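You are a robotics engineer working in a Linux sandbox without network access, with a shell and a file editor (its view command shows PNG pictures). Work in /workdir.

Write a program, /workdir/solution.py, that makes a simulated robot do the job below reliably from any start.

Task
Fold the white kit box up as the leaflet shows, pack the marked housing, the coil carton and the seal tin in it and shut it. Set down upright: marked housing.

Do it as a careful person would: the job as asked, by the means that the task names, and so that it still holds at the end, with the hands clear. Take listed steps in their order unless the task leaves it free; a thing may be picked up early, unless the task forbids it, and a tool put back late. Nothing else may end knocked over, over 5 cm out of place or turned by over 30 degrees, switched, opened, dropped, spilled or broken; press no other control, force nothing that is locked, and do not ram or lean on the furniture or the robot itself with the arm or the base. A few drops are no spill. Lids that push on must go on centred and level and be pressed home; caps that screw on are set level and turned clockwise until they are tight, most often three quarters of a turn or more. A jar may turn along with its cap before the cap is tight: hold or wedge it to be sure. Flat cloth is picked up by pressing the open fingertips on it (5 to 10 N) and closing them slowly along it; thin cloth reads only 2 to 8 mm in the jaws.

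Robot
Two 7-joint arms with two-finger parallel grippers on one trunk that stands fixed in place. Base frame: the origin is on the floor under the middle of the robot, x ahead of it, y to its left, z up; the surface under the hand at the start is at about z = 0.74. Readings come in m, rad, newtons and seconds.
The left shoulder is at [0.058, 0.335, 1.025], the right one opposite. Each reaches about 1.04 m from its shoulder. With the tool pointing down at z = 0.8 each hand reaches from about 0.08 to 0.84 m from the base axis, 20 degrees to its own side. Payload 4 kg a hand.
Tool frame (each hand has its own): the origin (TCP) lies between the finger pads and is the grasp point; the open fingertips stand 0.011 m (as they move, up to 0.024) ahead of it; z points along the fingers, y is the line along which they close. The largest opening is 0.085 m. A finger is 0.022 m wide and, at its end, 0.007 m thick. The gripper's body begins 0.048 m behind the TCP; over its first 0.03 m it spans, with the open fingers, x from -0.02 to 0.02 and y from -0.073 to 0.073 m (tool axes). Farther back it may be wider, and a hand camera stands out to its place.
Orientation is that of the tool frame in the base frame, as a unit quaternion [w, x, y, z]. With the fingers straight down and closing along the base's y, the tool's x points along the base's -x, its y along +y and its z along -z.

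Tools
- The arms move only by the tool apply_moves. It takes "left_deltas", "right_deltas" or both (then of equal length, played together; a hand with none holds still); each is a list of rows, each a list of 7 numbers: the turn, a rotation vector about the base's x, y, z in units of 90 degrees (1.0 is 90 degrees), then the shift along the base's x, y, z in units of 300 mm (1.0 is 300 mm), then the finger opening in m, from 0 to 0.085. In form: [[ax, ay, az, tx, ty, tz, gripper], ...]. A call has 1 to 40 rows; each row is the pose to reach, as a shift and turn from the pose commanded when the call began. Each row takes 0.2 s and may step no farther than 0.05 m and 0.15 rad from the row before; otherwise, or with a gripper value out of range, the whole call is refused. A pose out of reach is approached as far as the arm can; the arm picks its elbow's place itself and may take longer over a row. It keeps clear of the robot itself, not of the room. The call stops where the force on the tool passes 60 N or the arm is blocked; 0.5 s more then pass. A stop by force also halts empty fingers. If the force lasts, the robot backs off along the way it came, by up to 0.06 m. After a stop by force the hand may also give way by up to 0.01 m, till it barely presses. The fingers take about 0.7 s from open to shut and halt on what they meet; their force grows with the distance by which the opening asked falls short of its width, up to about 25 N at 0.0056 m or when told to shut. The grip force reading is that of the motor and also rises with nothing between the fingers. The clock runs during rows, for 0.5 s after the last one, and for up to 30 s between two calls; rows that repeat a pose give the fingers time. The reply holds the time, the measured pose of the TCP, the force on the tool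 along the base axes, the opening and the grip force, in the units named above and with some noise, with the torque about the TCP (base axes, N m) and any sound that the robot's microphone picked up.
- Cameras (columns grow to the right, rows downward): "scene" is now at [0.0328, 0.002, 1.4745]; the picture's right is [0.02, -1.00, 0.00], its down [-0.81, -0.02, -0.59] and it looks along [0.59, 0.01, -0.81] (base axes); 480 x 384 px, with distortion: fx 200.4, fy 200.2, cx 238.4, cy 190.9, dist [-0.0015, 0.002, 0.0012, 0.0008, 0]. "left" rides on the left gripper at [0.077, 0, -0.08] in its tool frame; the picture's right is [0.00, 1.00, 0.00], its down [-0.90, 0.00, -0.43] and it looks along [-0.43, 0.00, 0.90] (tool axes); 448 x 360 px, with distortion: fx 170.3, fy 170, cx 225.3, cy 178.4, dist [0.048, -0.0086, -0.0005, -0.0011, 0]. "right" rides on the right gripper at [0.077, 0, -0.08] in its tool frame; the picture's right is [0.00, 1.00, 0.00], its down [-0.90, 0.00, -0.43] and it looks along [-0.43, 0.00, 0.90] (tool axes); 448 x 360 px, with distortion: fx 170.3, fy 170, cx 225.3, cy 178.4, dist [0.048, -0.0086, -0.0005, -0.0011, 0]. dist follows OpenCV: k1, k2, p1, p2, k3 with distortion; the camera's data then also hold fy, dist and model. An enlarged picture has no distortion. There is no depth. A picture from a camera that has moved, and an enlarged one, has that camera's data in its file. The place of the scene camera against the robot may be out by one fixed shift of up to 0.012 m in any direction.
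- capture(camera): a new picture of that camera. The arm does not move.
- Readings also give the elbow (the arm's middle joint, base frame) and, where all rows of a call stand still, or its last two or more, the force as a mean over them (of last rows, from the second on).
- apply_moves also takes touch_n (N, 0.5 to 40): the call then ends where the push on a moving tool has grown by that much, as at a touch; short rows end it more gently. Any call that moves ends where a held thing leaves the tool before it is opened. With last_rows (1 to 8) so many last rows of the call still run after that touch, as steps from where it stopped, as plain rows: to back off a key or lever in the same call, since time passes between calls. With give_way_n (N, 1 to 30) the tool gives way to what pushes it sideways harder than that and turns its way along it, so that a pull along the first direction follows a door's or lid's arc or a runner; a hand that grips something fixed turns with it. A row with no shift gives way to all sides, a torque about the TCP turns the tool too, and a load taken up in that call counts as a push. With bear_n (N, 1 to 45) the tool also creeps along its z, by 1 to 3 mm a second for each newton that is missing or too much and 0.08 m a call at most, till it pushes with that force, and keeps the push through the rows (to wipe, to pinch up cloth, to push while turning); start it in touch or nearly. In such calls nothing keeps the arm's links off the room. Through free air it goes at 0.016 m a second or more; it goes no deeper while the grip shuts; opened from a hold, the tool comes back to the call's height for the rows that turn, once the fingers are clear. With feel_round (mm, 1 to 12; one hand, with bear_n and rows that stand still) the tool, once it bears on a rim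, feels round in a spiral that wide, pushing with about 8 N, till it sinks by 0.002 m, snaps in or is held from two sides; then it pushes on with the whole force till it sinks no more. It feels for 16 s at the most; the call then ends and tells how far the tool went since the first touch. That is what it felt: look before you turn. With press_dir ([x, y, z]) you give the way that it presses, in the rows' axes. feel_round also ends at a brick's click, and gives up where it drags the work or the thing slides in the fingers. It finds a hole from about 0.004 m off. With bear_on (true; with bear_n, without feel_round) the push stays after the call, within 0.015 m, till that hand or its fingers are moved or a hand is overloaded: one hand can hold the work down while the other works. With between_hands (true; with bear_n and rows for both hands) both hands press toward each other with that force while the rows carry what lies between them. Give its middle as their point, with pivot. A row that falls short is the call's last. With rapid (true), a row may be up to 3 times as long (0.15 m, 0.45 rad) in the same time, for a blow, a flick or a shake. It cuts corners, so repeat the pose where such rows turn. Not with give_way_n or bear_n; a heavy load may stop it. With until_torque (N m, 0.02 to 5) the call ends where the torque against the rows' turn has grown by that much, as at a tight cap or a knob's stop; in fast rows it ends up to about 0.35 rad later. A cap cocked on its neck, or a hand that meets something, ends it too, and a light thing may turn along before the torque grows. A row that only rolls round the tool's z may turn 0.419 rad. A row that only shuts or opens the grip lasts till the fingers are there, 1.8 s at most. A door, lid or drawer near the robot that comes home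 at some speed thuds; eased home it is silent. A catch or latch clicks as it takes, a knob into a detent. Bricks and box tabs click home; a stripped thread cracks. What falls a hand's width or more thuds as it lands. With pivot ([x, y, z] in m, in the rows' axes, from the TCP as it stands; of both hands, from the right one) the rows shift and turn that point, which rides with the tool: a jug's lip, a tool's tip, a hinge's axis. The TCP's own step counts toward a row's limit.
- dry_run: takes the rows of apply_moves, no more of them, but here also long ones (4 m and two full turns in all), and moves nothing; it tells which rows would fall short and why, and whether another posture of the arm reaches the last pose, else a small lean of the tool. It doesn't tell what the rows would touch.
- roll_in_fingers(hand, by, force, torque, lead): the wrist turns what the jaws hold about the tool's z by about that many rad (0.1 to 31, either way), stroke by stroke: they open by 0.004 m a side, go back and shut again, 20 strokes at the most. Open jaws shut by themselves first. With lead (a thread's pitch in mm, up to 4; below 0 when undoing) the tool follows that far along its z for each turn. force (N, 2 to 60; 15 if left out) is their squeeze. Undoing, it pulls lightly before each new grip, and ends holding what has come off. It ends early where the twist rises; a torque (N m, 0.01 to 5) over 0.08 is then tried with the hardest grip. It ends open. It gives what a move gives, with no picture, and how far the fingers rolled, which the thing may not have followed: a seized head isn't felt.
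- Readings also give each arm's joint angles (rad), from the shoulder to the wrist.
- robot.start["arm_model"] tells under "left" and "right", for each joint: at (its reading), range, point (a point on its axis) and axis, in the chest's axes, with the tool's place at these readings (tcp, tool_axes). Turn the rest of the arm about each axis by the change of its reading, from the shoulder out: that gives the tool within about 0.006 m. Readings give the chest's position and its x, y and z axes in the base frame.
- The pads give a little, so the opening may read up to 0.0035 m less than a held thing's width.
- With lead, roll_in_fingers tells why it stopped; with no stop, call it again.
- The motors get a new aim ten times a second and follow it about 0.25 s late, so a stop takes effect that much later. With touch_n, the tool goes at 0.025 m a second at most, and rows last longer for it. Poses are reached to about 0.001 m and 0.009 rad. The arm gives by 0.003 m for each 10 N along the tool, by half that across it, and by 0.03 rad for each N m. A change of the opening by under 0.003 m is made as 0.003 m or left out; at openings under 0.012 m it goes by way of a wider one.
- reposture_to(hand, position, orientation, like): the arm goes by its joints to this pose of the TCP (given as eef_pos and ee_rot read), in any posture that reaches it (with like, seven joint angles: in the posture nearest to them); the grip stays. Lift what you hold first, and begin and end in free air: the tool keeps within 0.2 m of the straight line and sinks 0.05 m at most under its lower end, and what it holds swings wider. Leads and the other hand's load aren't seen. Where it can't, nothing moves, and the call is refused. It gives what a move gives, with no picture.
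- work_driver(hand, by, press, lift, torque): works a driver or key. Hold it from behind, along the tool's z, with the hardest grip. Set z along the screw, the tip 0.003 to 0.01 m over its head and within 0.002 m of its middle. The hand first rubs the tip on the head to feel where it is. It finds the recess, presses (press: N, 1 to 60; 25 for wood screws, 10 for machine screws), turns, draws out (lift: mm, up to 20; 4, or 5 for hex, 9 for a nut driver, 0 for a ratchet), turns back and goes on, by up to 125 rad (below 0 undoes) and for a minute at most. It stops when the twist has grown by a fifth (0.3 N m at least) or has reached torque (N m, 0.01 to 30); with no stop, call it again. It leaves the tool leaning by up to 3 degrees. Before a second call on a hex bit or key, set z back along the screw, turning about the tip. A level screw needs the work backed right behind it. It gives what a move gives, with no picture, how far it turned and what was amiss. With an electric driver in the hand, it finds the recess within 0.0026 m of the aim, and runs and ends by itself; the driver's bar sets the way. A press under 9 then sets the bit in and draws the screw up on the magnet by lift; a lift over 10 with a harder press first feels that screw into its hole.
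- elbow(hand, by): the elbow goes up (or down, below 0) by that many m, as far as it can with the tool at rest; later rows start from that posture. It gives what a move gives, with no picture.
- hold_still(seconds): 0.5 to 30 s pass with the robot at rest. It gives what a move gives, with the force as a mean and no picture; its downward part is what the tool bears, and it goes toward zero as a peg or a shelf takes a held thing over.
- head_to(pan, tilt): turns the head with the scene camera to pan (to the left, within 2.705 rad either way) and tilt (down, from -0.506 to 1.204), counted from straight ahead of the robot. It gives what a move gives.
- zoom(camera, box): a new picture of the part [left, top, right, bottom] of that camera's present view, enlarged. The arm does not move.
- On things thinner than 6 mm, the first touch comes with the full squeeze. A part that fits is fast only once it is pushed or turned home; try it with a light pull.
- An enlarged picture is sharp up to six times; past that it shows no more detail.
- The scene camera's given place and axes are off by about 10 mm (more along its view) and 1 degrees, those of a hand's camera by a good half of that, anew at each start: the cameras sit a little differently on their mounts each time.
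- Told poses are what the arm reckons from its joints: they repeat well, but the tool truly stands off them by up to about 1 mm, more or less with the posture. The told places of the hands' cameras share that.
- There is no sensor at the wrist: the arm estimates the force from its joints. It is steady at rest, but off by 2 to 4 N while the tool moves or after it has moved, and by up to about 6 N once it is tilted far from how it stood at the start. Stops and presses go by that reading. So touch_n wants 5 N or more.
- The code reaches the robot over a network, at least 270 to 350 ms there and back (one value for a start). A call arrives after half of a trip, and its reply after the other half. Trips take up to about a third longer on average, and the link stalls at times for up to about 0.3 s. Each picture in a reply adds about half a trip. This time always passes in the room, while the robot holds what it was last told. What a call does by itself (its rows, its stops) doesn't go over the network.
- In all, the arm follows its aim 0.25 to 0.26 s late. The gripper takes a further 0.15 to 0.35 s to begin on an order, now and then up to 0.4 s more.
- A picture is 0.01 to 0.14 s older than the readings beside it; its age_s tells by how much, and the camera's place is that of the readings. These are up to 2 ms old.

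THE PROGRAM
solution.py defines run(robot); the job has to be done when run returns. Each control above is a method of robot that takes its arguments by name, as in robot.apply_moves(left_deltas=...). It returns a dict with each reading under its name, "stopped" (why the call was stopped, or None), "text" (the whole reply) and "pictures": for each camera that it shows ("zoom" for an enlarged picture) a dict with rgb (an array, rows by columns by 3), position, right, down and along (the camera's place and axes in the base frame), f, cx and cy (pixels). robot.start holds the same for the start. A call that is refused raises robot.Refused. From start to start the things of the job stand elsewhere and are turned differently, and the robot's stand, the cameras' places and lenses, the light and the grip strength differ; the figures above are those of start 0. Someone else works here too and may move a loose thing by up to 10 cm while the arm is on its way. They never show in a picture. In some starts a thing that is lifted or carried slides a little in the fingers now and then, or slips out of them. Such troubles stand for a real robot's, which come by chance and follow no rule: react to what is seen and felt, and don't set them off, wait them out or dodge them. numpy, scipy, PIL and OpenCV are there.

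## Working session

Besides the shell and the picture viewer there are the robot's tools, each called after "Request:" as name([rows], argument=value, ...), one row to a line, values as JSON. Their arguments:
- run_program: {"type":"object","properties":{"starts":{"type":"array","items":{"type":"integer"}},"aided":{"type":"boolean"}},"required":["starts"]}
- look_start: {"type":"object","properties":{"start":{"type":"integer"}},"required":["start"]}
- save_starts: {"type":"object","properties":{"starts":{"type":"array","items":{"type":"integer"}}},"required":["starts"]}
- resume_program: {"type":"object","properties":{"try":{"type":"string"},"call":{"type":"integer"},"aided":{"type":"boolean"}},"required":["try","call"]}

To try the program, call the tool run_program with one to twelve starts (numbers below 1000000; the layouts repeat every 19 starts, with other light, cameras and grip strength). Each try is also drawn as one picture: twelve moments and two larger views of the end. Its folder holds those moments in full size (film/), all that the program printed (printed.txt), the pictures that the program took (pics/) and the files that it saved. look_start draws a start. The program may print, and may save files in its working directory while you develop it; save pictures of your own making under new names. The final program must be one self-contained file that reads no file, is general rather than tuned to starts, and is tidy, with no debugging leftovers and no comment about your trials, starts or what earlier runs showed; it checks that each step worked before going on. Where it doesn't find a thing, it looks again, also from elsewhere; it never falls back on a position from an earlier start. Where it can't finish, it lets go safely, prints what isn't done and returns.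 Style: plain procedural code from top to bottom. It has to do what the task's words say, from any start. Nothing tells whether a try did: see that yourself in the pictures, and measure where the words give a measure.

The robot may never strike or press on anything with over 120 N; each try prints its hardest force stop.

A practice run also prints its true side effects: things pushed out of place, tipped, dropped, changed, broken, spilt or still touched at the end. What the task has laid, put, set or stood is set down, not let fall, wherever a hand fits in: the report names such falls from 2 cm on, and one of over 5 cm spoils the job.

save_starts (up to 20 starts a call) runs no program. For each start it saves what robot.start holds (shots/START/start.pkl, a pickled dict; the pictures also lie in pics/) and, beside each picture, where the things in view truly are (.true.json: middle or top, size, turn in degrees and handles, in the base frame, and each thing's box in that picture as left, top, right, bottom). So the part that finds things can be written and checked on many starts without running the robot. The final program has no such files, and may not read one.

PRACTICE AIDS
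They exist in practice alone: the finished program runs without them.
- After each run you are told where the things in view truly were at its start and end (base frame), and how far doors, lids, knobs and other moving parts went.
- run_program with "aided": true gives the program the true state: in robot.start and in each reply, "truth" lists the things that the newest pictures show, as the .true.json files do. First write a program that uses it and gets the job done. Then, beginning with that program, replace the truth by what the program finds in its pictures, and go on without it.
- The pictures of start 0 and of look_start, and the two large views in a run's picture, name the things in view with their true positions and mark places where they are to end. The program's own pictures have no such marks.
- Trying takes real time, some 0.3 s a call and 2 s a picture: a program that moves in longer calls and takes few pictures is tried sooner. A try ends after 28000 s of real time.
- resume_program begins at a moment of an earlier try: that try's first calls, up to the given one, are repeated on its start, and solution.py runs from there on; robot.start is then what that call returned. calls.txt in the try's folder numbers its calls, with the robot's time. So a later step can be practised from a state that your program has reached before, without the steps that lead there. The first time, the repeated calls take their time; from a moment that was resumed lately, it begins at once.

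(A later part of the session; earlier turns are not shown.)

View /workdir/pics/z.png

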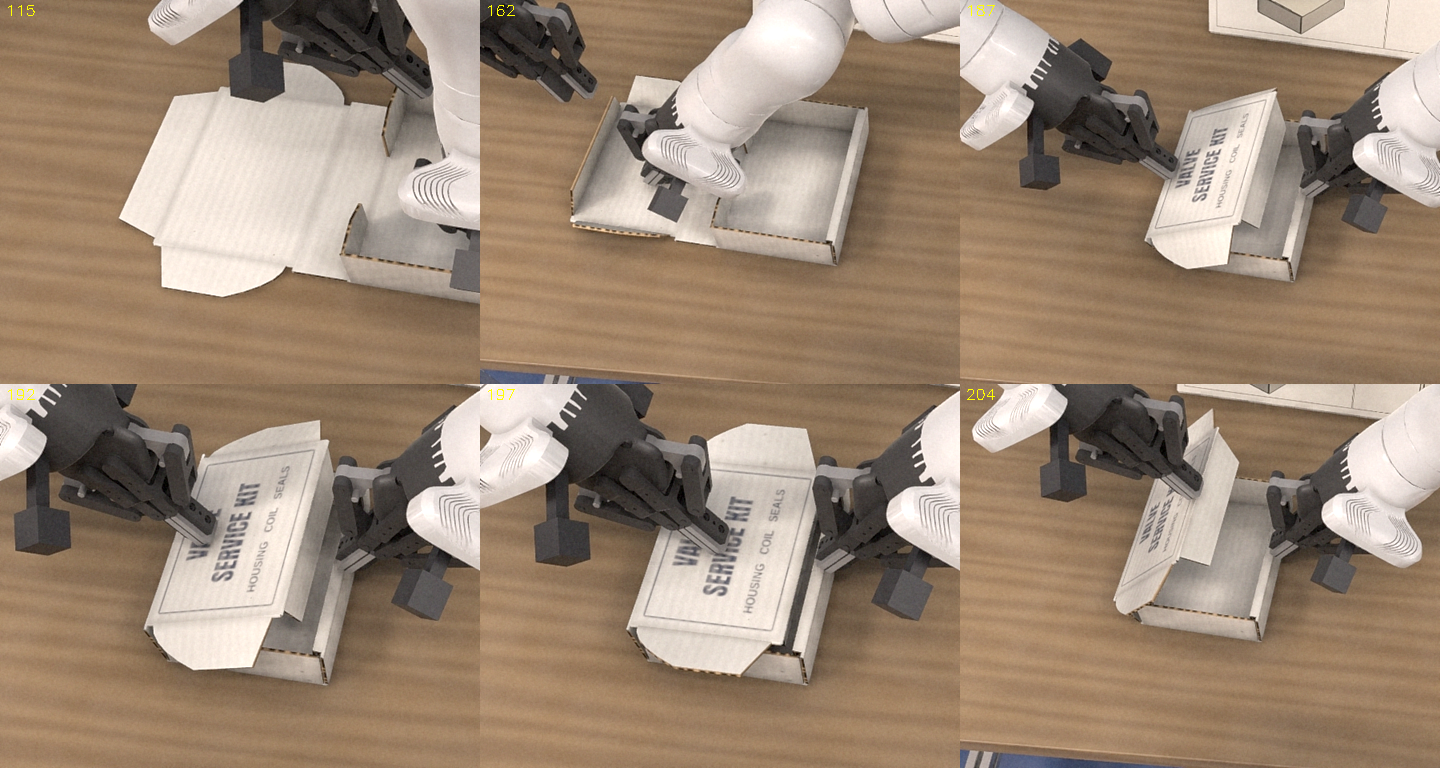

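```bash
cd /workdir; ls; ls runs | tail -5; cat dev/lib.py; cat dev/mk.py; cat dev/last.sh
```

```text
dev
geo.py
pics
runs
shots
solution.py
start0
026_start12
027_start12
028_start12
029_start12
030_start12
import numpy as np, cv2
from scipy.spatial.transform import Rotation as Rot
np.set_printoptions(precision=4, suppress=True, linewidth=200)
S = {}
HANDS = ('left', 'right')
def quat(q): return Rot.from_quat([q[1], q[2], q[3], q[0]])
def meas(h): return np.array(S['r'][h + '_eef_pos']), quat(S['r'][h + '_ee_rot'])
def sync(hands=HANDS):
    for h in hands:
        p, R = meas(h)
        S[h] = [p, R, S[h][2] if h in S else min(0.085, max(0, S['r'][h + '_gripper_width']))]
def init(robot):
    S.clear(); S['robot'] = robot; S['r'] = robot.start; sync(); S['model'] = robot.start['arm_model']; S['chest'] = np.array(robot.start['chest position']); S['tool'] = {h: np.array(S['model'][h]['tool_axes']).T for h in HANDS}; resume()
RESUME = None
CMD = {}
def keep():
    import json
    CMD['%.1f' % S['r']['t']] = {h: [list(map(float, S[h][0])), list(map(float, S[h][1].as_quat())), float(S[h][2])] for h in HANDS}
    json.dump(CMD, open('cmd.json', 'w'))
def resume():
    if RESUME:
        for h in HANDS: S[h] = [np.array(RESUME[h][0]), Rot.from_quat(RESUME[h][1]), RESUME[h][2]]
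def rows_for(paths, step, turn):
    n = max(len(p) for p in paths.values())
    out = {h: [] for h in paths}
    cur = {h: tuple(S[h]) for h in paths}
    for i in range(n):
        nxt = {h: paths[h][min(i, len(paths[h]) - 1)] for h in paths}
        k = 1
        for h in paths:
            k = max(k, int(np.ceil(np.linalg.norm(nxt[h][0] - cur[h][0]) / step - 1e-9)), int(np.ceil((nxt[h][1] * cur[h][1].inv()).magnitude() / turn - 1e-9)))
        for h in paths:
            w = (nxt[h][1] * cur[h][1].inv()).as_rotvec()
            for j in range(1, k + 1):
                out[h].append((cur[h][0] + (nxt[h][0] - cur[h][0]) * j / k, Rot.from_rotvec(w * j / k) * cur[h][1], nxt[h][2]))
        cur = nxt
    return out
def move(step=0.035, turn=0.13, **kw):
    paths = {h: kw.pop(h) for h in HANDS if h in kw}
    paths = {h: (p if isinstance(p, list) else [p]) for h, p in paths.items()}
    rows = rows_for(paths, step, turn)
    n = len(next(iter(rows.values())))
    i = 0
    while i < n:
        j = i + 1
        while j < min(n, i + 40) and all((rows[h][j][1] * S[h][1].inv()).magnitude() < 2.8 for h in rows): j += 1
        args = {h + '_deltas': [[float(v) for v in np.r_[(R * S[h][1].inv()).as_rotvec() / (np.pi / 2), (p - S[h][0]) / 0.3, g]] for p, R, g in rows[h][i:j]] for h in rows}
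        r = S['r'] = S['robot'].apply_moves(**args, **kw)
        for h in rows: S[h] = list(rows[h][j - 1])
        note(r)
        if r['stopped'] or any('out of reach' in k for k in r):
            sync(HANDS if r['stopped'] else rows.keys())
            keep()
            if not r['stopped'] and not S.get('lax'): raise RuntimeError('reach')
            return r
        keep()
        i = j
    return r
def down(yaw):
    return Rot.from_euler('z', yaw, degrees=True) * Rot.from_euler('y', 180, degrees=True)
def V(*a): return np.array(a, float)
def project(p, P):
    d = np.asarray(P) - p['position']
    return np.stack([p['cx'] + p['f'] * (d @ p['right']) / (d @ p['along']), p['cy'] + p.get('fy', p['f']) * (d @ p['down']) / (d @ p['along'])], -1)
def zoom_at(cam, P, half, ref=None):
    ref = ref or S['robot'].capture(camera=cam)['pictures'][cam]
    u, v = project(ref, P)
    H, W = ref['rgb'].shape[:2]
    hv = half * H / W
    u = min(max(u, half), W - half); v = min(max(v, hv), H - hv)
    r = S['robot'].zoom(camera=cam, box=[int(u - half), int(v - hv), int(u + half), int(v + hv)])
    return r
LOG = []
def log(*a):
    LOG.append(' '.join(str(x) for x in a))
    open('log.txt', 'w').write('\n'.join(LOG) + '\n')
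CAM = Rot.from_euler('y', 25.5, degrees=True)
def cam_at(P, R, g=0.085): return (np.array(P) - R.apply([0.077, 0, -0.08]), R, g)
# ---- box frame helpers (mm, z from the table) ----
def set_box(x, y, yaw, z=0.74):
    S['Bp'] = V(x, y, z); S['BR'] = Rot.from_euler('z', yaw, degrees=True)
def W(p): return S['Bp'] + S['BR'].apply(np.asarray(p, float) / 1000)
def Bx(P): return S['BR'].inv().apply(np.asarray(P) - S['Bp']) * 1000
def tipoff(g): return 0.0097 + np.sqrt(0.0575 ** 2 - (g / 2 - 0.0055) ** 2) - 0.044
def ori(yaw, lean=0, to=0):
    """tool down, turned by yaw, its body leaning by lean degrees toward the azimuth to (box frame)"""
    a = np.radians(to)
    return Rot.from_rotvec(np.radians(lean) * V(-np.sin(a), np.cos(a), 0)) * down(yaw)
def pose(p, R, g=0.0, off=(0, 0, 0)):
    """the point off (mm, tool axes, from the middle of the fingertips) goes to p (mm, box frame); g in mm"""
    Rw = S['BR'] * R
    return (W(p) - Rw.apply(np.array(off) / 1000 + V(0, 0, tipoff(g / 1000))), Rw, g / 1000)
def tip(h, off=(0, 0, 0)):
    p, R = meas(h)
    return Bx(p + R.apply(np.array(off) / 1000 + V(0, 0, tipoff(max(0, min(0.085, S['r'][h + '_gripper_width']))))))
def force(h): return S['BR'].inv().apply(S['r'][h + '_wrist_force'])
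SHORT = {'left side': 'Ls', 'right side': 'Rs', 'left front ear': 'LFe', 'right front ear': 'RFe', 'left back ear': 'LBe', 'right back ear': 'RBe', 'front wall': 'F', 'wall top': 'T', 'inner wall': 'I', 'back wall': 'B', 'lid': 'Lid', 'lid flap': 'Fl', 'left lid wing': 'Lw', 'right lid wing': 'Rw'}
def state(tag='', r=None):
    r = r or S['r']; a = {}; b = ''
    for t in r.get('truth', []):
        if 'moves' in t and t['name'][14:] in SHORT: a[SHORT[t['name'][14:]]] = t['now']
        if t['name'] == 'white kit box': b = 'box %d,%d,%d %.0f' % (*np.round(Bx(t['centre'])), t['yaw']) + (' tilt%s' % t['tilt'] if t['tilt'] else '')
    f = lambda v: ','.join('%.1f' % x for x in v)
    log('%s | t%.0f' % (tag, S['r']['t']), ' '.join('%s=%.0f' % (k, a[k]) for k in SHORT.values() if k in a and abs(a[k]) > 0.6), b,
        '| L', f(tip('left')), 'F' + ','.join('%.0f' % x for x in force('left')), 'g%.1f' % (S['r']['left_gripper_width'] * 1000), 'R', f(tip('right')), 'F' + ','.join('%.0f' % x for x in force('right')), 'g%.1f' % (S['r']['right_gripper_width'] * 1000), (S['r']['stopped'] or '')[:60])
    return a
def snap(p=(0, 0, 20), half=45, cam='scene'):
    if cam != 'scene' or 'ref' not in S: ref = S['robot'].capture(camera=cam)['pictures'][cam]
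    else: ref = S['ref']
    if cam == 'scene': S['ref'] = ref
    return zoom_at(cam, W(p), half, ref)
PIV = {'left side': (-81.5, 0), 'right side': (81.5, 0), 'front wall': (0, -61.5), 'back wall': (0, 61.5)}
def true_box(r=None):
    T = (r or S['r'])['truth']
    for t in T:
        if t['name'] == 'white kit box': c = V(*t['centre'][:2]); yaw = t['yaw']
    ys = [yaw]
    for t in T:
        n = t['name'][14:]
        if n in PIV:
            a = np.degrees(np.arctan2(t['pivot'][1] - c[1], t['pivot'][0] - c[0]) - np.arctan2(PIV[n][1], PIV[n][0]))
            ys.append(yaw + (a - yaw + 180) % 360 - 180)
    set_box(c[0], c[1], np.mean(ys))
def wait(s): S['r'] = S['robot'].hold_still(seconds=s)
def cs(a): return np.cos(np.radians(a)), np.sin(np.radians(a))
def up(h, dz=60):
    return (S[h][0] + V(0, 0, dz / 1000), S[h][1], S[h][2])
def hold(n=2): return move(left=[tuple(S['left'])] * n)

def note(r):
    for l in r['text'].split('\n'):
        k = l.split(':')[0]
        if l.strip() and k not in r: log('   NOTE', l[:420])
    for k in r:
        if k not in robot_keys() and 'mean force' not in k: log('   KEY', k, str(r[k])[:300])
def robot_keys(): return set(S['robot'].start) | {'truth', "left joints allow a turn about the tool's z of", "right joints allow a turn about the tool's z of"}
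def fk(h, q):
    m = S['model'][h]
    R = np.eye(3); t = np.zeros(3); P = []; A = []
    for p, a, d in zip(np.array(m['point']), np.array(m['axis']), np.asarray(q) - m['at']):
        P.append(R @ p + t); A.append(R @ a)
        Q = Rot.from_rotvec(a / np.linalg.norm(a) * d).as_matrix()
        t = t + R @ (p - Q @ p); R = R @ Q
    c = S['chest']
    return R @ m['tcp'] + t + c, Rot.from_matrix(R @ S['tool'][h]), np.array(P) + c, np.array(A)
def ik(h, p, R, q, swivel=35):
    """joint angles near q that reach the pose, the elbow swung outward by swivel degrees"""
    q = np.array(q, float); sg = 1 if h == 'left' else -1
    def err(q):
        t, Rt, P, A = fk(h, q)
        n = P[5] - P[1]; n /= np.linalg.norm(n)
        o = sg * np.cross([0, 0, 1], n); o /= np.linalg.norm(o)
        u = sg * np.cross(n, o); e = P[3] - P[1]
        return np.r_[p - t, 0.3 * (R * Rt.inv()).as_rotvec(), 0.1 * (np.radians(swivel) - np.arctan2(e @ o, e @ u))]
    for _ in range(40):
        e = err(q)
        if np.abs(e).max() < 2e-4: break
        J = np.array([(e - err(q + d)) / 1e-5 for d in np.eye(7) * 1e-5]).T
        d = J.T @ np.linalg.solve(J @ J.T + 1e-4 * np.eye(7), e)
        q += d * min(1, 0.5 / np.abs(d).max())
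    return (q + np.pi) % (2 * np.pi) - np.pi, np.linalg.norm(e[:6])
#!/usr/bin/env python3
"""mk.py 'code of run' [run-number call]: builds solution.py for an experiment"""
import sys, glob, json
src = open('/workdir/dev/lib.py').read() + open('/workdir/dev/steps2.py').read()
if len(sys.argv) > 2:
    d = glob.glob('/workdir/runs/%03d_*' % int(sys.argv[2]))[0]
    t = [float(l.split()[1]) for l in open(d + '/calls.txt') if l.split()[0] == sys.argv[3]][0]
    C = json.load(open(d + '/cmd.json'))
    k = max((k for k in C if float(k) <= t + 0.11), key=float)
    src += '\nRESUME = %r\n' % C[k]
    print(d, t, k)
src += '''
def run(robot):
    init(robot); true_box(); state('start')
    try:
        %s
    except RuntimeError as e: log('ERR', e)
    snap(half=60)
''' % sys.argv[1]
open('/workdir/solution.py', 'w').write(src)
#!/bin/bash
# usage: last.sh [cols] : prints the log of the newest run and tiles its zooms
cd /workdir; d=$(ls -d runs/* | sort | tail -1); echo $d
cat $d/log.txt 2>/dev/null | sed -E "$2"; grep -v '^$' $d/printed.txt | tail -15 | cut -c1-300
python3 - "$d" "${1:-3}" <<'PY'
import cv2,numpy as np,glob,sys
F=sorted(glob.glob(sys.argv[1]+'/pics/*zoom.png')); c=int(sys.argv[2])
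if F:
    I=[]
    for f in F[-12:]:
        x=cv2.resize(cv2.imread(f),(480,384)); x=(255*np.clip(x/np.percentile(x,99.5),0,1)**0.8).astype('uint8')
        cv2.putText(x,f.split('/')[-1][:3],(5,15),0,0.5,(0,255,255)); I.append(x)
    c=min(c,len(I))
    while len(I)%c: I.append(I[0]*0)
    cv2.imwrite('pics/z.png',np.vstack([np.hstack(I[i:i+c]) for i in range(0,len(I),c)]))
PY
```

```bash
cd /workdir; cat dev/steps2.py
```

```text
def shift(h, d):
    return (S[h][0] + S['BR'].apply(V(*d)) / 1000, S[h][1], S[h][2])
def press(h, p, R, want=30, z0=3):
    move(**{h: [pose((p[0], p[1], z0 + 14), R), pose((p[0], p[1], z0 + 6), R)]})
    f0 = force(h)[2]
    move(**{h: [pose((p[0], p[1], z0 + zz), R) for zz in (1, -3, -7, -7)]})
    f = force(h)[2] - f0; d = tip(h)[2] - (z0 - 7)
    k = np.clip(f / max(d, 1), 1.1, 3.5)
    move(**{h: [shift(h, (0, 0, -np.clip((want - f) / k, -5, 17)))] * 2}, step=0.005)
    log('press', h, 'f0 %.1f f %.1f d %.1f k %.2f -> %.1f' % (f0, f, d, k, force(h)[2] - f0))
def side_finger(hx, y, sx):
    def fin(u, z, t=0):
        return pose((sx * (hx + u), y, z), ori(0, t, 90 - 90 * sx), 0, (11 * sx, 0, 0))
    return fin
def break_crease(h, o, fin, R, out, pre=12, top=40, t=0, z0=-2, tag=''):
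    c, s = cs(out)
    move(**{h: [fin(R + 5, 12, t)]})
    move(**{h: [fin(R + 3, z0, t)] * 2}, step=0.006)
    def arc(a): return fin(R * cs(a)[0] - pre, z0 + R * cs(a)[1], t)
    back = tuple(S[o])
    move(**{h: [arc(0)] * 2, o: shift(o, (c * pre * .55, s * pre * .55, 0))}, step=0.004); state(tag + ' push')
    move(**{h: [arc(a) for a in np.linspace(5, top, 8)]}, step=0.006); state(tag + ' arc')
    move(**{h: [fin(R + 7, R * cs(top)[1] - 3, t), fin(R + 7, 4, t)], o: back}, step=0.01); state(tag + ' rel')
def fold_over(h, fin, R, amax, dwell, tag='', t0=8, lean=0, z0=3):
    r = R - 10
    def arc(a):
        c, s = cs(a); return fin(r * c + 1.5 * s, 1.5 + r * s - 1.5 * c, max(lean, t0 - max(0, a - 45) / 2))
    move(**{h: [fin(R, z0, t0)] + [arc(a) for a in np.linspace(15, amax, 12)]}, step=0.012); state(tag + ' over')
    wait(dwell); state(tag + ' held')
    move(**{h: [arc(a) for a in np.linspace(amax, 70, 5)[1:]]}, step=0.02)
    move(**{h: up(h, 40)}); state(tag + ' rest')
def sides():
    RR = ori(0, 35, -90)
    move(right=pose((0, -42, 80), RR), left=side_finger(81.5, 25, -1)(47, 80, 3))
    press('right', (0, -42), RR)
    for sx in (-1, 1):
        true_box()
        fin = side_finger(81.5, 25, sx)
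        move(left=fin(47, 70, 3))
        break_crease('left', 'right', fin, 41.8, 90 - 90 * sx, tag='side')
        true_box()
        fold_over('left', fin, 41.8, 142, 7, 'side')
def finger_at(hinge, out, yaw, g):
    """poses for the outer finger's inner tip edge at u (outward from the hinge), z"""
    c, s = cs(out)
    side = np.sign(down(yaw).apply([0, 1, 0]) @ V(c, s, 0))
    def fin(u, z, t=0, g=g):
        return pose((hinge[0] + c * u, hinge[1] + s * u, z), ori(yaw, t, out), g, (0, side * g / 2, 0))
    return fin
def ear(h, sx, sy, amax, dwell=3, lean=12, r=36, z=10):
    """closed fingers sweep the ear round its upright hinge"""
    R = ori(0, lean, 90 * sy)
    def at(a, z=z):
        c, s = cs(a)
        e = V(-sx * s, sy * c); n = V(sx * c, sy * s)
        p = V(sx * 84, sy * 58.3) + e * r + n * (1.5 + 11 * abs(c) + 8 * abs(s))
        return pose((p[0], p[1], z), R)
    move(**{h: [at(-25, 75), at(-25)]})
    move(**{h: [at(a) for a in np.linspace(0, amax, 11)]}, step=0.015); state('ear over')
    wait(dwell); state('ear held')
    move(**{h: [at(a) for a in np.linspace(amax, 75, 4)[1:]] + [at(75, 75)]}, step=0.025); state('ear rest')
def ears():
    for sx in (1, -1):
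        true_box(); ear('left', sx, 1, 155)
    RL = ori(0, 35, 90)
    true_box()
    move(right=pose((0, -80, 90), ori(0, 20, -90)), left=pose((0, 45, 80), RL))
    press('left', (0, 42), RL)
    for sx in (1, -1):
        true_box(); ear('right', sx, -1, 155)
def front_lift():
    true_box()
    fin = finger_at((0, -61.5), -90, 0, 60)
    R = 89.5
    move(right=[fin(R + 8, 70, 12), fin(R + 8, 12, 12)])
    move(right=[fin(R + 4, 0, 12)] * 2, step=0.006); state('front down')
    back = tuple(S['left']); pre = 10
    def arc(a): return fin(R * cs(a)[0] - pre, R * cs(a)[1], 12)
    move(right=[arc(0)] * 2, left=shift('left', (0, -pre * .55, 0)), step=0.004); state('front push')
    move(right=[arc(a) for a in (3, 6, 9, 12, 15, 18)], step=0.006); state('front arc')
    move(right=[fin(u, z, t) for u, z, t in ((68, 33, 14), (60, 37, 16), (50, 40, 18), (44, 40, 20))], step=0.006); state('front curl')
    move(right=[fin(70, 35, 25), fin(95, 20, 35), fin(80, 7, 40)], left=back, step=0.02); state('front rel')
    move(right=[fin(56, 7, 40)], step=0.008); state('front seat')
    for A in ((12, 20, 28), (36, 44, 52), (60, 70, 80), (90,)):
        move(right=[fin(52 * cs(a)[0] + 1, 52 * cs(a)[1], 40 - a / 9) for a in A], step=0.008); state('front up')
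    snap(half=60)
    move(right=[fin(20, 50, 30), fin(50, 45, 30), fin(110, 25, 35)], step=0.02); state('front rel')
def roll():
    true_box()
    def lead(u, z, t, g): return pose((0, -61.5 - u, z), ori(0, t, -90), g, (0, g / 2, 0))
    def trail(u, z, t, g): return pose((0, -61.5 - u, z), ori(0, t, -90), g, (0, -g / 2, 0))
    move(right=[lead(72, 54, 38, 60)] * 2); state('roll ready')
    for u, z in ((40, 56), (20, 60), (5, 61), (-10, 61)):
        move(right=[lead(u, z, 38, 60)], step=0.008); state('roll %d' % u)
    tuck()
def tuck(x=-45):
    def lead(u, z, t, g): return pose((x, -61.5 - u, z), ori(0, t, -90), g, (0, g / 2, 0))
    def trail(u, z, t, g): return pose((x, -61.5 - u, z), ori(0, t, -90), g, (0, -g / 2, 0))
    move(right=[lead(-10, 61, 38, g) for g in (55, 50, 45, 42, 42)]); state('narrow')
    move(right=[trail(2, 36, 38, 42)], step=0.005); state('upright')
    for z, t, g in ((33, 25, 40), (29, 12, 36), (24, 0, 31), (17, 0, 23), (12, 0, 16), (9, 0, 9)):
        move(right=[trail(1.5, z, t, S['right'][2] * 1000), trail(1.5, z, t, g), trail(1.5, z, t, g)], step=0.005); state('down %d' % z)
    move(right=[pose((x, -58.1, 9), ori(0), 0)] * 4); state('pinch')
def click(x=-45):
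    R = ori(0, 40, 90)
    for z in (4, -2, -8):
        move(right=[pose((x, -58.1, z), ori(0), 0)] * 2); state('drag %d' % z)
    move(left=[pose((0, 42, 40), R), pose((50, 20, 75), R), pose((52, -58, 68), R)]); state('over')
    for z in (48, 42, 36, 30):
        move(left=[pose((52, -58, z), R)] * 2); state('top %d' % z)
    p = S['right'][0]
    move(right=[pose((x, -58.1, 6), ori(0), 0)] * 2); state('ease')
    move(left=[pose((52, -56, 70), R), pose((40, 20, 90), R)], step=0.02); state('off')
    move(right=[pose((x, -58.1, 8), ori(0), 30)] * 4); state('open')
def wings(amax=175, dwell=6):
    RR = ori(0, 35, -90)
    true_box()
    move(right=up('right', 90), left=pose((0, 150, 110), ori(0, 15, 90)))
    move(right=pose((0, 100, 100), RR), left=pose((-120, 180, 90), ori(0)))
    move(right=pose((0, 126, 50), RR))
    press('right', (0, 126), RR)
    for sx in (-1, 1):
        true_box()
        out = 90 - 90 * sx
        def fin(u, z, t=0, lean=0):
            return pose((sx * (77.3 + u), 182, z), Rot.from_euler('x', -lean, degrees=True) * ori(0, t, out), 0, (11 * sx, 0, 0))
        move(left=fin(40, 70))
        break_crease('left', 'right', fin, 34, out, z0=-2 if sx > 0 else 0, top=45, tag='wing')
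        true_box()
        r = 25
        def arc(a):
            c, s = cs(a); return fin(r * c + 1.5 * s, 1.5 + r * s - 1.5 * c, max(0, 8 - max(0, a - 45) / 2), min(10, max(0, a - 45) / 5))
        move(left=[fin(34, 3, 8)] + [arc(a) for a in np.linspace(15, amax, 12)], step=0.012); state('wing over')
        wait(dwell); state('wing held')
        move(left=[arc(a) for a in np.linspace(amax, amax * 0.45, 5)[1:]], step=0.02)
        move(left=up('left', 45)); state('wing rest')
def flap(amax=175, dwell=6):
    RR = ori(0, 35, -90)
    true_box()
    fin = finger_at((20, 217.8), 90, 0, 24)
    move(right=pose((-25, 155, 30), RR), left=fin(40, 70, 12))
    press('right', (-25, 158), RR)
    true_box()
    break_crease('left', 'right', fin, 34, 90, t=12, z0=0, top=45, tag='flap')
    true_box()
    r = 25
    def arc(a):
        c, s = cs(a); return fin(r * c + 1.5 * s, 1.5 + r * s - 1.5 * c, 22)
    move(left=[fin(34, 4, 22)] + [arc(a) for a in np.linspace(15, amax, 12)], step=0.012); state('flap over')
    wait(dwell); state('flap held')
    move(left=[arc(a) for a in np.linspace(amax, amax * 0.45, 5)[1:]], step=0.02)
    move(left=up('left', 60)); state('flap rest')
def lid_up():
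    RR = ori(0, 35, -90)
    true_box()
    fin = finger_at((0, 61.5), 90, 0, 60)
    R = 157.8
    move(right=up('right', 90), left=fin(R + 10, 90, 12))
    move(right=pose((0, -62, 90), RR))
    press('right', (0, -62), RR, 18, 46)
    true_box()
    move(left=[fin(R + 8, 12, 12), fin(R + 4, 1, 12), fin(R + 4, 1, 12)], step=0.02); state('lid down')
    pre = 7
    def arc(a): return fin(R * cs(a)[0] - pre - a / 5, 1 + R * cs(a)[1] - a / 8, 12)
    move(left=[arc(0)] * 2, step=0.004); state('lid push')
    for A in ((2, 4, 7, 10, 14, 18, 22), (26, 30, 35), (40, 45)):
        move(left=[arc(a) for a in A], step=0.012); state('lid arc')
    move(left=[fin(R - 20, 85, 20), fin(R + 25, 75, 25), fin(R + 50, 40, 40)], step=0.02); state('lid rel')
    move(left=[back_finger(R + 30, 14)] * 3)
    for A in ((5, 10, 20, 30), (40, 50, 60), (70, 78)):
        move(left=[back_finger((143 - a / 4) * cs(a)[0], (143 - a / 4) * cs(a)[1]) for a in A], step=0.015); state('lid up')
    for u, z in ((32, 90), (38, 55), (42, 22)):
        move(left=[back_finger(u, z)], step=0.012); state('lid down')
    for a in (45, 60, 75, 90):
        move(left=[back_finger(44 * cs(a)[0] + 2, 44 * cs(a)[1] - 2)], step=0.008); state('back %d' % a)
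    snap((0, 30, 60), 60)
def back_finger(u, z, t=40): return pose((0, 61.5 + u, z), ori(0, t, 90), 0, (0, -7, 0))
def shut():
    for u, z in ((0, 49), (-8, 56), (-18, 61), (-28, 61), (-38, 57), (-46, 53), (-52, 50)):
        move(left=[back_finger(u, z, 35)], step=0.006); state('drag %d' % u)
        if u == -28: snap((0, 0, 50), 45)
    snap((0, 0, 50), 45)
    move(left=[back_finger(-65, 46, 35)], step=0.006); state('home')
    wait(8); state('held')
    move(left=[back_finger(-65, 52, 35)], step=0.003); state('eased')
    move(left=[back_finger(-60, 130, 35)], step=0.01); state('off')
    wait(5); state('later')
```

```bash
cd /workdir; cat runs/029_start12/log.txt | cut -c1-250; echo; cat runs/029_start12/calls.txt | tail -40 | cut -c1-120; ls runs/029_start12; cat runs/029_start12/printed.txt | tail
```

```text
start | t270 Ls=89 Rs=89 LBe=88 RBe=88 T=82 I=97 Fl=102 Lw=102 Rw=102 box 0,0,2 -7 | L 20.4,212.2,30.4 F1,-1,0 g24.0 R -19.0,155.4,4.2 F1,-1,19 g0.0 
press right f0 0.0 f 13.4 d 7.5 k 1.78 -> 18.0
lid down | t281 Ls=89 Rs=89 LFe=91 F=91 T=82 I=98 Fl=102 Lw=102 Rw=102 box 0,0,1 -6 | L 0.1,193.3,8.6 F0,-0,4 g60.5 R 0.5,-59.7,46.5 F1,-5,18 g0.0 
lid push | t282 Ls=89 Rs=89 LFe=91 F=91 T=82 I=98 Fl=102 Lw=102 Rw=102 box 0,0,1 -6 | L 0.3,188.3,8.5 F2,8,4 g61.6 R 0.5,-59.8,46.5 F1,-5,18 g0.0 
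lid arc | t285 Ls=89 Rs=89 LFe=91 F=91 T=82 I=98 B=3 Lid=26 Fl=103 Lw=102 Rw=102 box 0,0,1 -6 | L 0.0,173.0,64.8 F-1,9,3 g62.0 R 0.5,-60.0,46.5 F1,-5,18 g0.0 
lid arc | t286 Ls=89 Rs=89 LFe=91 F=91 T=82 I=98 B=3 Lid=45 Fl=103 Lw=102 Rw=102 box 0,0,1 -6 | L -0.0,149.5,94.5 F0,4,2 g60.7 R 0.5,-60.1,46.5 F1,-5,18 g0.0 
lid arc | t288 Ls=89 Rs=89 LFe=91 F=91 T=82 I=98 B=8 Lid=54 Fl=102 Lw=102 Rw=102 box 0,0,1 -6 | L 0.0,128.2,113.9 F-0,2,1 g60.5 R 0.6,-59.9,46.5 F1,-5,18 g0.0 
lid rel | t291 Ls=89 Rs=89 LFe=91 F=91 T=82 I=98 Lid=16 Fl=136 Lw=102 Rw=102 box 0,0,1 -6 | L 0.4,206.3,29.5 F-0,-1,1 g60.1 R 0.6,-60.1,46.3 F1,-5,18 g0.0 
lid up | t293 Ls=89 Rs=89 LFe=91 F=91 T=82 I=98 B=6 Lid=35 Fl=102 Lw=102 Rw=102 box 0,0,1 -6 | L -0.4,158.2,88.5 F0,1,-1 g60.1 R 0.6,-60.2,46.3 F1,-5,18 g0.0 
lid up | t295 Ls=89 Rs=89 LFe=91 F=91 T=82 I=98 B=20 Lid=55 Fl=102 Lw=102 Rw=102 box 0,0,2 -6 tilt1 | L 0.1,105.1,134.3 F2,1,-0 g60.5 R 0.8,-60.7,46.1 F1,-6,17 g0.0 
lid up | t297 Ls=89 Rs=89 LFe=91 F=91 T=82 I=98 B=52 Lid=67 Fl=102 Lw=102 Rw=102 box 0,0,1 -6 | L 0.2,16.9,143.5 F1,2,1 g60.1 R 1.1,-60.6,45.6 F1,-4,16 g0.0 
lid rel | t305 Ls=89 Rs=89 LFe=91 RBe=88 F=91 T=82 I=98 Lid=35 Fl=102 Lw=102 Rw=102 box 0,0,1 -6 | L -0.3,237.4,68.3 F1,-1,1 g60.1 R 1.2,-60.4,45.5 F1,-4,16 g0.0 
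roll 110 | t307 Ls=89 Rs=89 LFe=91 F=91 T=82 I=98 B=25 Lid=35 Fl=102 Lw=102 Rw=102 box 0,1,1 -6 | L 0.3,195.3,39.8 F1,0,1 g60.1 R 1.2,-60.2,45.5 F1,-4,16 g0.0 
roll 70 | t309 Ls=89 Rs=89 LFe=91 F=91 T=82 I=98 B=30 Lid=40 Fl=102 Lw=102 Rw=102 box 0,1,1 -6 | L 0.3,154.8,40.1 F-0,0,0 g60.1 R 1.2,-60.2,45.5 F1,-3,16 g0.0 
roll 40 | t310 LFe=91 LBe=88 RBe=88 F=91 T=82 I=98 B=40 Lid=52 Fl=102 Lw=102 Rw=102 box 0,1,1 -6 | L 0.0,125.4,41.7 F1,1,1 g60.1 R 1.2,-60.1,45.5 F1,-3,16 g0.0 
roll 20 | t312 LFe=91 LBe=88 RBe=88 F=91 T=81 I=98 B=51 Lid=63 Fl=102 Lw=102 Rw=102 box 0,1,1 -6 | L 0.2,106.1,44.6 F1,2,1 g60.1 R 1.2,-60.1,45.5 F2,-4,16 g0.0 
roll 5 | t313 LFe=91 LBe=88 RBe=96 F=91 T=81 I=98 B=62 Lid=65 Fl=102 Lw=102 Rw=102 box 0,1,1 -6 | L 0.2,91.0,46.3 F1,4,3 g60.5 R 1.2,-60.1,45.5 F1,-3,16 g0.0 
roll -10 | t315 LFe=91 LBe=88 RBe=106 F=91 T=81 I=98 B=65 Lid=64 Fl=102 Lw=102 Rw=102 box 1,1,1 -6 | L 0.3,75.3,47.2 F1,1,6 g63.1 R 1.3,-60.1,45.5 F2,-3,16 g0.0 
narrow | t316 LFe=91 LBe=88 RBe=102 F=91 T=81 I=98 B=68 Lid=61 Fl=102 Lw=102 Rw=102 box 1,1,1 -6 | L 0.2,70.4,49.8 F0,2,2 g49.3 R 1.3,-60.1,45.5 F2,-4,16 g0.0 
upright | t318 LFe=91 LBe=90 RBe=90 F=91 T=81 I=98 B=91 Lid=61 Fl=102 Lw=102 Rw=102 box 1,1,2 -6 | L 0.3,45.7,50.8 F0,3,1 g47.5 R 1.3,-60.1,45.5 F2,-3,16 g0.0 
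down 30 | t320 LFe=91 LBe=90 RBe=90 F=91 T=81 I=98 B=91 Lid=72 Fl=102 Lw=102 Rw=102 box 1,1,1 -6 | L 0.5,43.7,47.6 F1,5,2 g46.0 R 1.3,-60.1,45.5 F2,-3,15 g0.0 
down 24 | t321 LFe=91 LBe=90 RBe=90 F=91 T=81 I=98 B=91 Lid=80 Fl=102 Lw=102 Rw=102 box 1,1,1 -6 | L 0.5,42.4,44.6 F1,4,5 g46.4 R 1.2,-60.1,45.4 F2,-4,15 g0.0 
down 18 | t322 LFe=91 LBe=90 RBe=90 F=91 T=81 I=98 B=91 Lid=87 Fl=102 Lw=102 Rw=102 box 1,1,1 -6 | L 0.7,41.5,41.6 F1,3,4 g46.4 R 1.2,-60.1,45.4 F1,-4,16 g0.0 
down 14 | t323 LFe=90 LBe=90 RBe=90 F=91 T=81 I=98 B=91 Lid=90 Fl=102 Lw=102 Rw=102 box 1,1,1 -6 | L 0.9,40.7,40.7 F-0,4,9 g46.9 R 1.2,-60.1,45.4 F2,-4,16 g0.0 
down 12 | t324 LFe=90 LBe=90 RBe=90 F=91 T=81 I=98 B=91 Lid=92 Fl=102 Lw=102 Rw=102 box 1,1,1 -6 | L 0.9,40.6,39.2 F-1,4,9 g47.3 R 1.3,-60.1,45.4 F2,-4,16 g0.0 
   KEY stopped in row 3 (left hand) the held thing left the tool; the commanded pose is now the measured one
off | t326 LFe=90 LBe=90 RBe=90 F=90 T=81 I=98 B=90 Lid=61 Fl=102 Lw=102 Rw=102 box 1,1,4 -6 tilt2 | L -0.6,41.7,60.1 F0,0,-1 g45.5 R 0.8,-62.1,45.8 F1,-2,2 g0.0 stopped in row 3 (left hand): the held thing left the tool; 
later | t330 LFe=90 LBe=90 RBe=90 F=90 T=81 I=98 B=90 Lid=61 Fl=102 Lw=102 Rw=102 box 1,1,3 -6 tilt2 | L -0.4,42.0,59.8 F1,0,-0 g45.5 R 0.9,-61.8,45.9 F1,-1,1 g0.0 

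124 259.7 s apply_moves
125 261.3 s apply_moves
126 268.1 s hold_still
127 269.8 s apply_moves
128 271.9 s apply_moves
129 274.2 s apply_moves
130 275.6 s apply_moves
131 277.4 s apply_moves
132 278.8 s apply_moves
133 280.8 s apply_moves
134 282.4 s apply_moves
135 284.6 s apply_moves
136 286.3 s apply_moves
137 287.9 s apply_moves
138 290.7 s apply_moves
139 292.9 s apply_moves
140 294.9 s apply_moves
141 297.3 s apply_moves
142 301.1 s hold_still
143 304.6 s apply_moves
144 304.9 s capture
145 305.4 s zoom
146 307.3 s apply_moves
147 309.1 s apply_moves
148 310.5 s apply_moves
149 311.7 s apply_moves
150 312.9 s apply_moves
151 314.7 s apply_moves
152 316.3 s apply_moves
153 318.3 s apply_moves
154 318.6 s zoom
155 320.0 s apply_moves
156 321.0 s apply_moves
157 322.0 s apply_moves
158 323.1 s apply_moves
159 324.1 s apply_moves
160 324.4 s zoom
161 326.4 s apply_moves
162 330.2 s hold_still
163 330.5 s zoom
calls.txt
cmd.json
film
film.png
log.txt
pics
printed.txt
solution.py
```

```bash
cd /workdir; python3 - <<'E'
import json,glob
T=json.load(open('shots/12/pics/000_scene.true.json'))
for t in (T if isinstance(T,list) else T.get('things',T)):
    print(json.dumps(t)[:420])
E
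ls shots/12/pics
```

```text
{"name": "white kit box", "centre": [0.454, 0.152, 0.741], "size": [0.163, 0.123, 0.003], "yaw": -3.0, "tilt": 0, "foot_top_z": [0.74, 0.743], "box": [196, 163, 233, 199]}
{"name": "marked housing", "centre": [0.461, -0.198, 0.756], "size": [0.06, 0.028, 0.032], "yaw": 101.0, "tilt": 0, "foot_top_z": [0.74, 0.772], "box": [292, 178, 309, 189]}
{"name": "white kit box inside", "top": [0.454, 0.153, 0.743], "size": [0.136, 0.086], "yaw": -3.0}
{"name": "coil carton", "centre": [0.374, -0.121, 0.755], "size": [0.05, 0.036, 0.03], "yaw": 73.0, "tilt": 0, "foot_top_z": [0.74, 0.77], "box": [274, 193, 290, 208]}
{"name": "seal tin", "centre": [0.57, -0.194, 0.75], "size": [0.048, 0.048, 0.021], "yaw": -49.0, "tilt": 0, "foot_top_z": [0.74, 0.761], "box": [292, 156, 304, 167]}
{"name": "white kit box right side", "centre": [0.557, 0.147, 0.741], "moves": "turns", "axis": [-0.05, -1.0, 0.0], "pivot": [0.536, 0.148, 0.741], "now": 0.0, "shut_open": [90.0, 0.0], "box": [206, 155, 234, 166]}
{"name": "white kit box right front ear", "centre": [0.553, 0.062, 0.741], "handles": [[0.548, 0.041, 0.741]], "moves": "turns", "axis": [-1.0, 0.05, 0.0], "pivot": [0.555, 0.089, 0.741], "now": -0.0, "shut_open": [90.0, 0.0], "box": [232, 158, 246, 167]}
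{"name": "white kit box front wall", "centre": [0.45, 0.069, 0.741], "moves": "turns", "axis": [-1.0, 0.05, 0.0], "pivot": [0.451, 0.09, 0.741], "now": -0.0, "shut_open": [90.0, 0.0], "box": [227, 166, 243, 201]}
{"name": "white kit box right back ear", "centre": [0.561, 0.229, 0.741], "handles": [[0.558, 0.248, 0.741]], "moves": "turns", "axis": [1.0, -0.05, 0.0], "pivot": [0.561, 0.205, 0.741], "now": 0.0, "shut_open": [90.0, 0.0], "box": [195, 155, 208, 163]}
{"name": "white kit box wall top", "centre": [0.449, 0.044, 0.741], "moves": "turns", "axis": [-1.0, 0.05, 0.0], "pivot": [0.449, 0.047, 0.741], "now": -0.0, "shut_open": [90.0, 0.0], "box": [238, 167, 244, 200]}
{"name": "white kit box back wall", "centre": [0.458, 0.235, 0.741], "moves": "turns", "axis": [1.0, -0.05, 0.0], "pivot": [0.457, 0.213, 0.741], "now": -0.0, "shut_open": [90.0, 0.0], "box": [186, 162, 205, 196]}
{"name": "white kit box inner wall", "centre": [0.448, 0.019, 0.741], "handles": [[0.447, 0.006, 0.741]], "moves": "turns", "axis": [-1.0, 0.05, 0.0], "pivot": [0.449, 0.041, 0.741], "now": 0.0, "shut_open": [90.0, 0.0], "box": [239, 167, 254, 201]}
{"name": "white kit box left side", "centre": [0.351, 0.157, 0.741], "moves": "turns", "axis": [0.05, 1.0, 0.0], "pivot": [0.373, 0.156, 0.741], "now": 0.0, "shut_open": [90.0, 0.0], "box": [195, 196, 226, 209]}
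{"name": "leaflet", "centre": [0.769, 0.034, 0.873], "size": [0.42, 0.193, 0.265], "yaw": -96.0, "tilt": 0, "foot_top_z": [0.74, 1.005], "box": [201, 64, 308, 148]}
{"name": "white kit box right lid wing", "centre": [0.555, 0.311, 0.741], "handles": [[0.566, 0.32, 0.741]], "moves": "turns", "axis": [-0.05, -1.0, 0.0], "pivot": [0.539, 0.309, 0.741], "now": 0.0, "shut_open": [90.0, 0.0], "box": [171, 154, 194, 163]}
{"name": "white kit box left front ear", "centre": [0.347, 0.072, 0.741], "handles": [[0.355, 0.05, 0.741]], "moves": "turns", "axis": [-1.0, 0.05, 0.0], "pivot": [0.348, 0.099, 0.741], "now": -0.0, "shut_open": [90.0, 0.0], "box": [225, 200, 240, 209]}
000_left.json
000_left.png
000_left.true.json
000_right.json
000_right.png
000_right.true.json
000_scene.json
000_scene.png
000_scene.true.json
```

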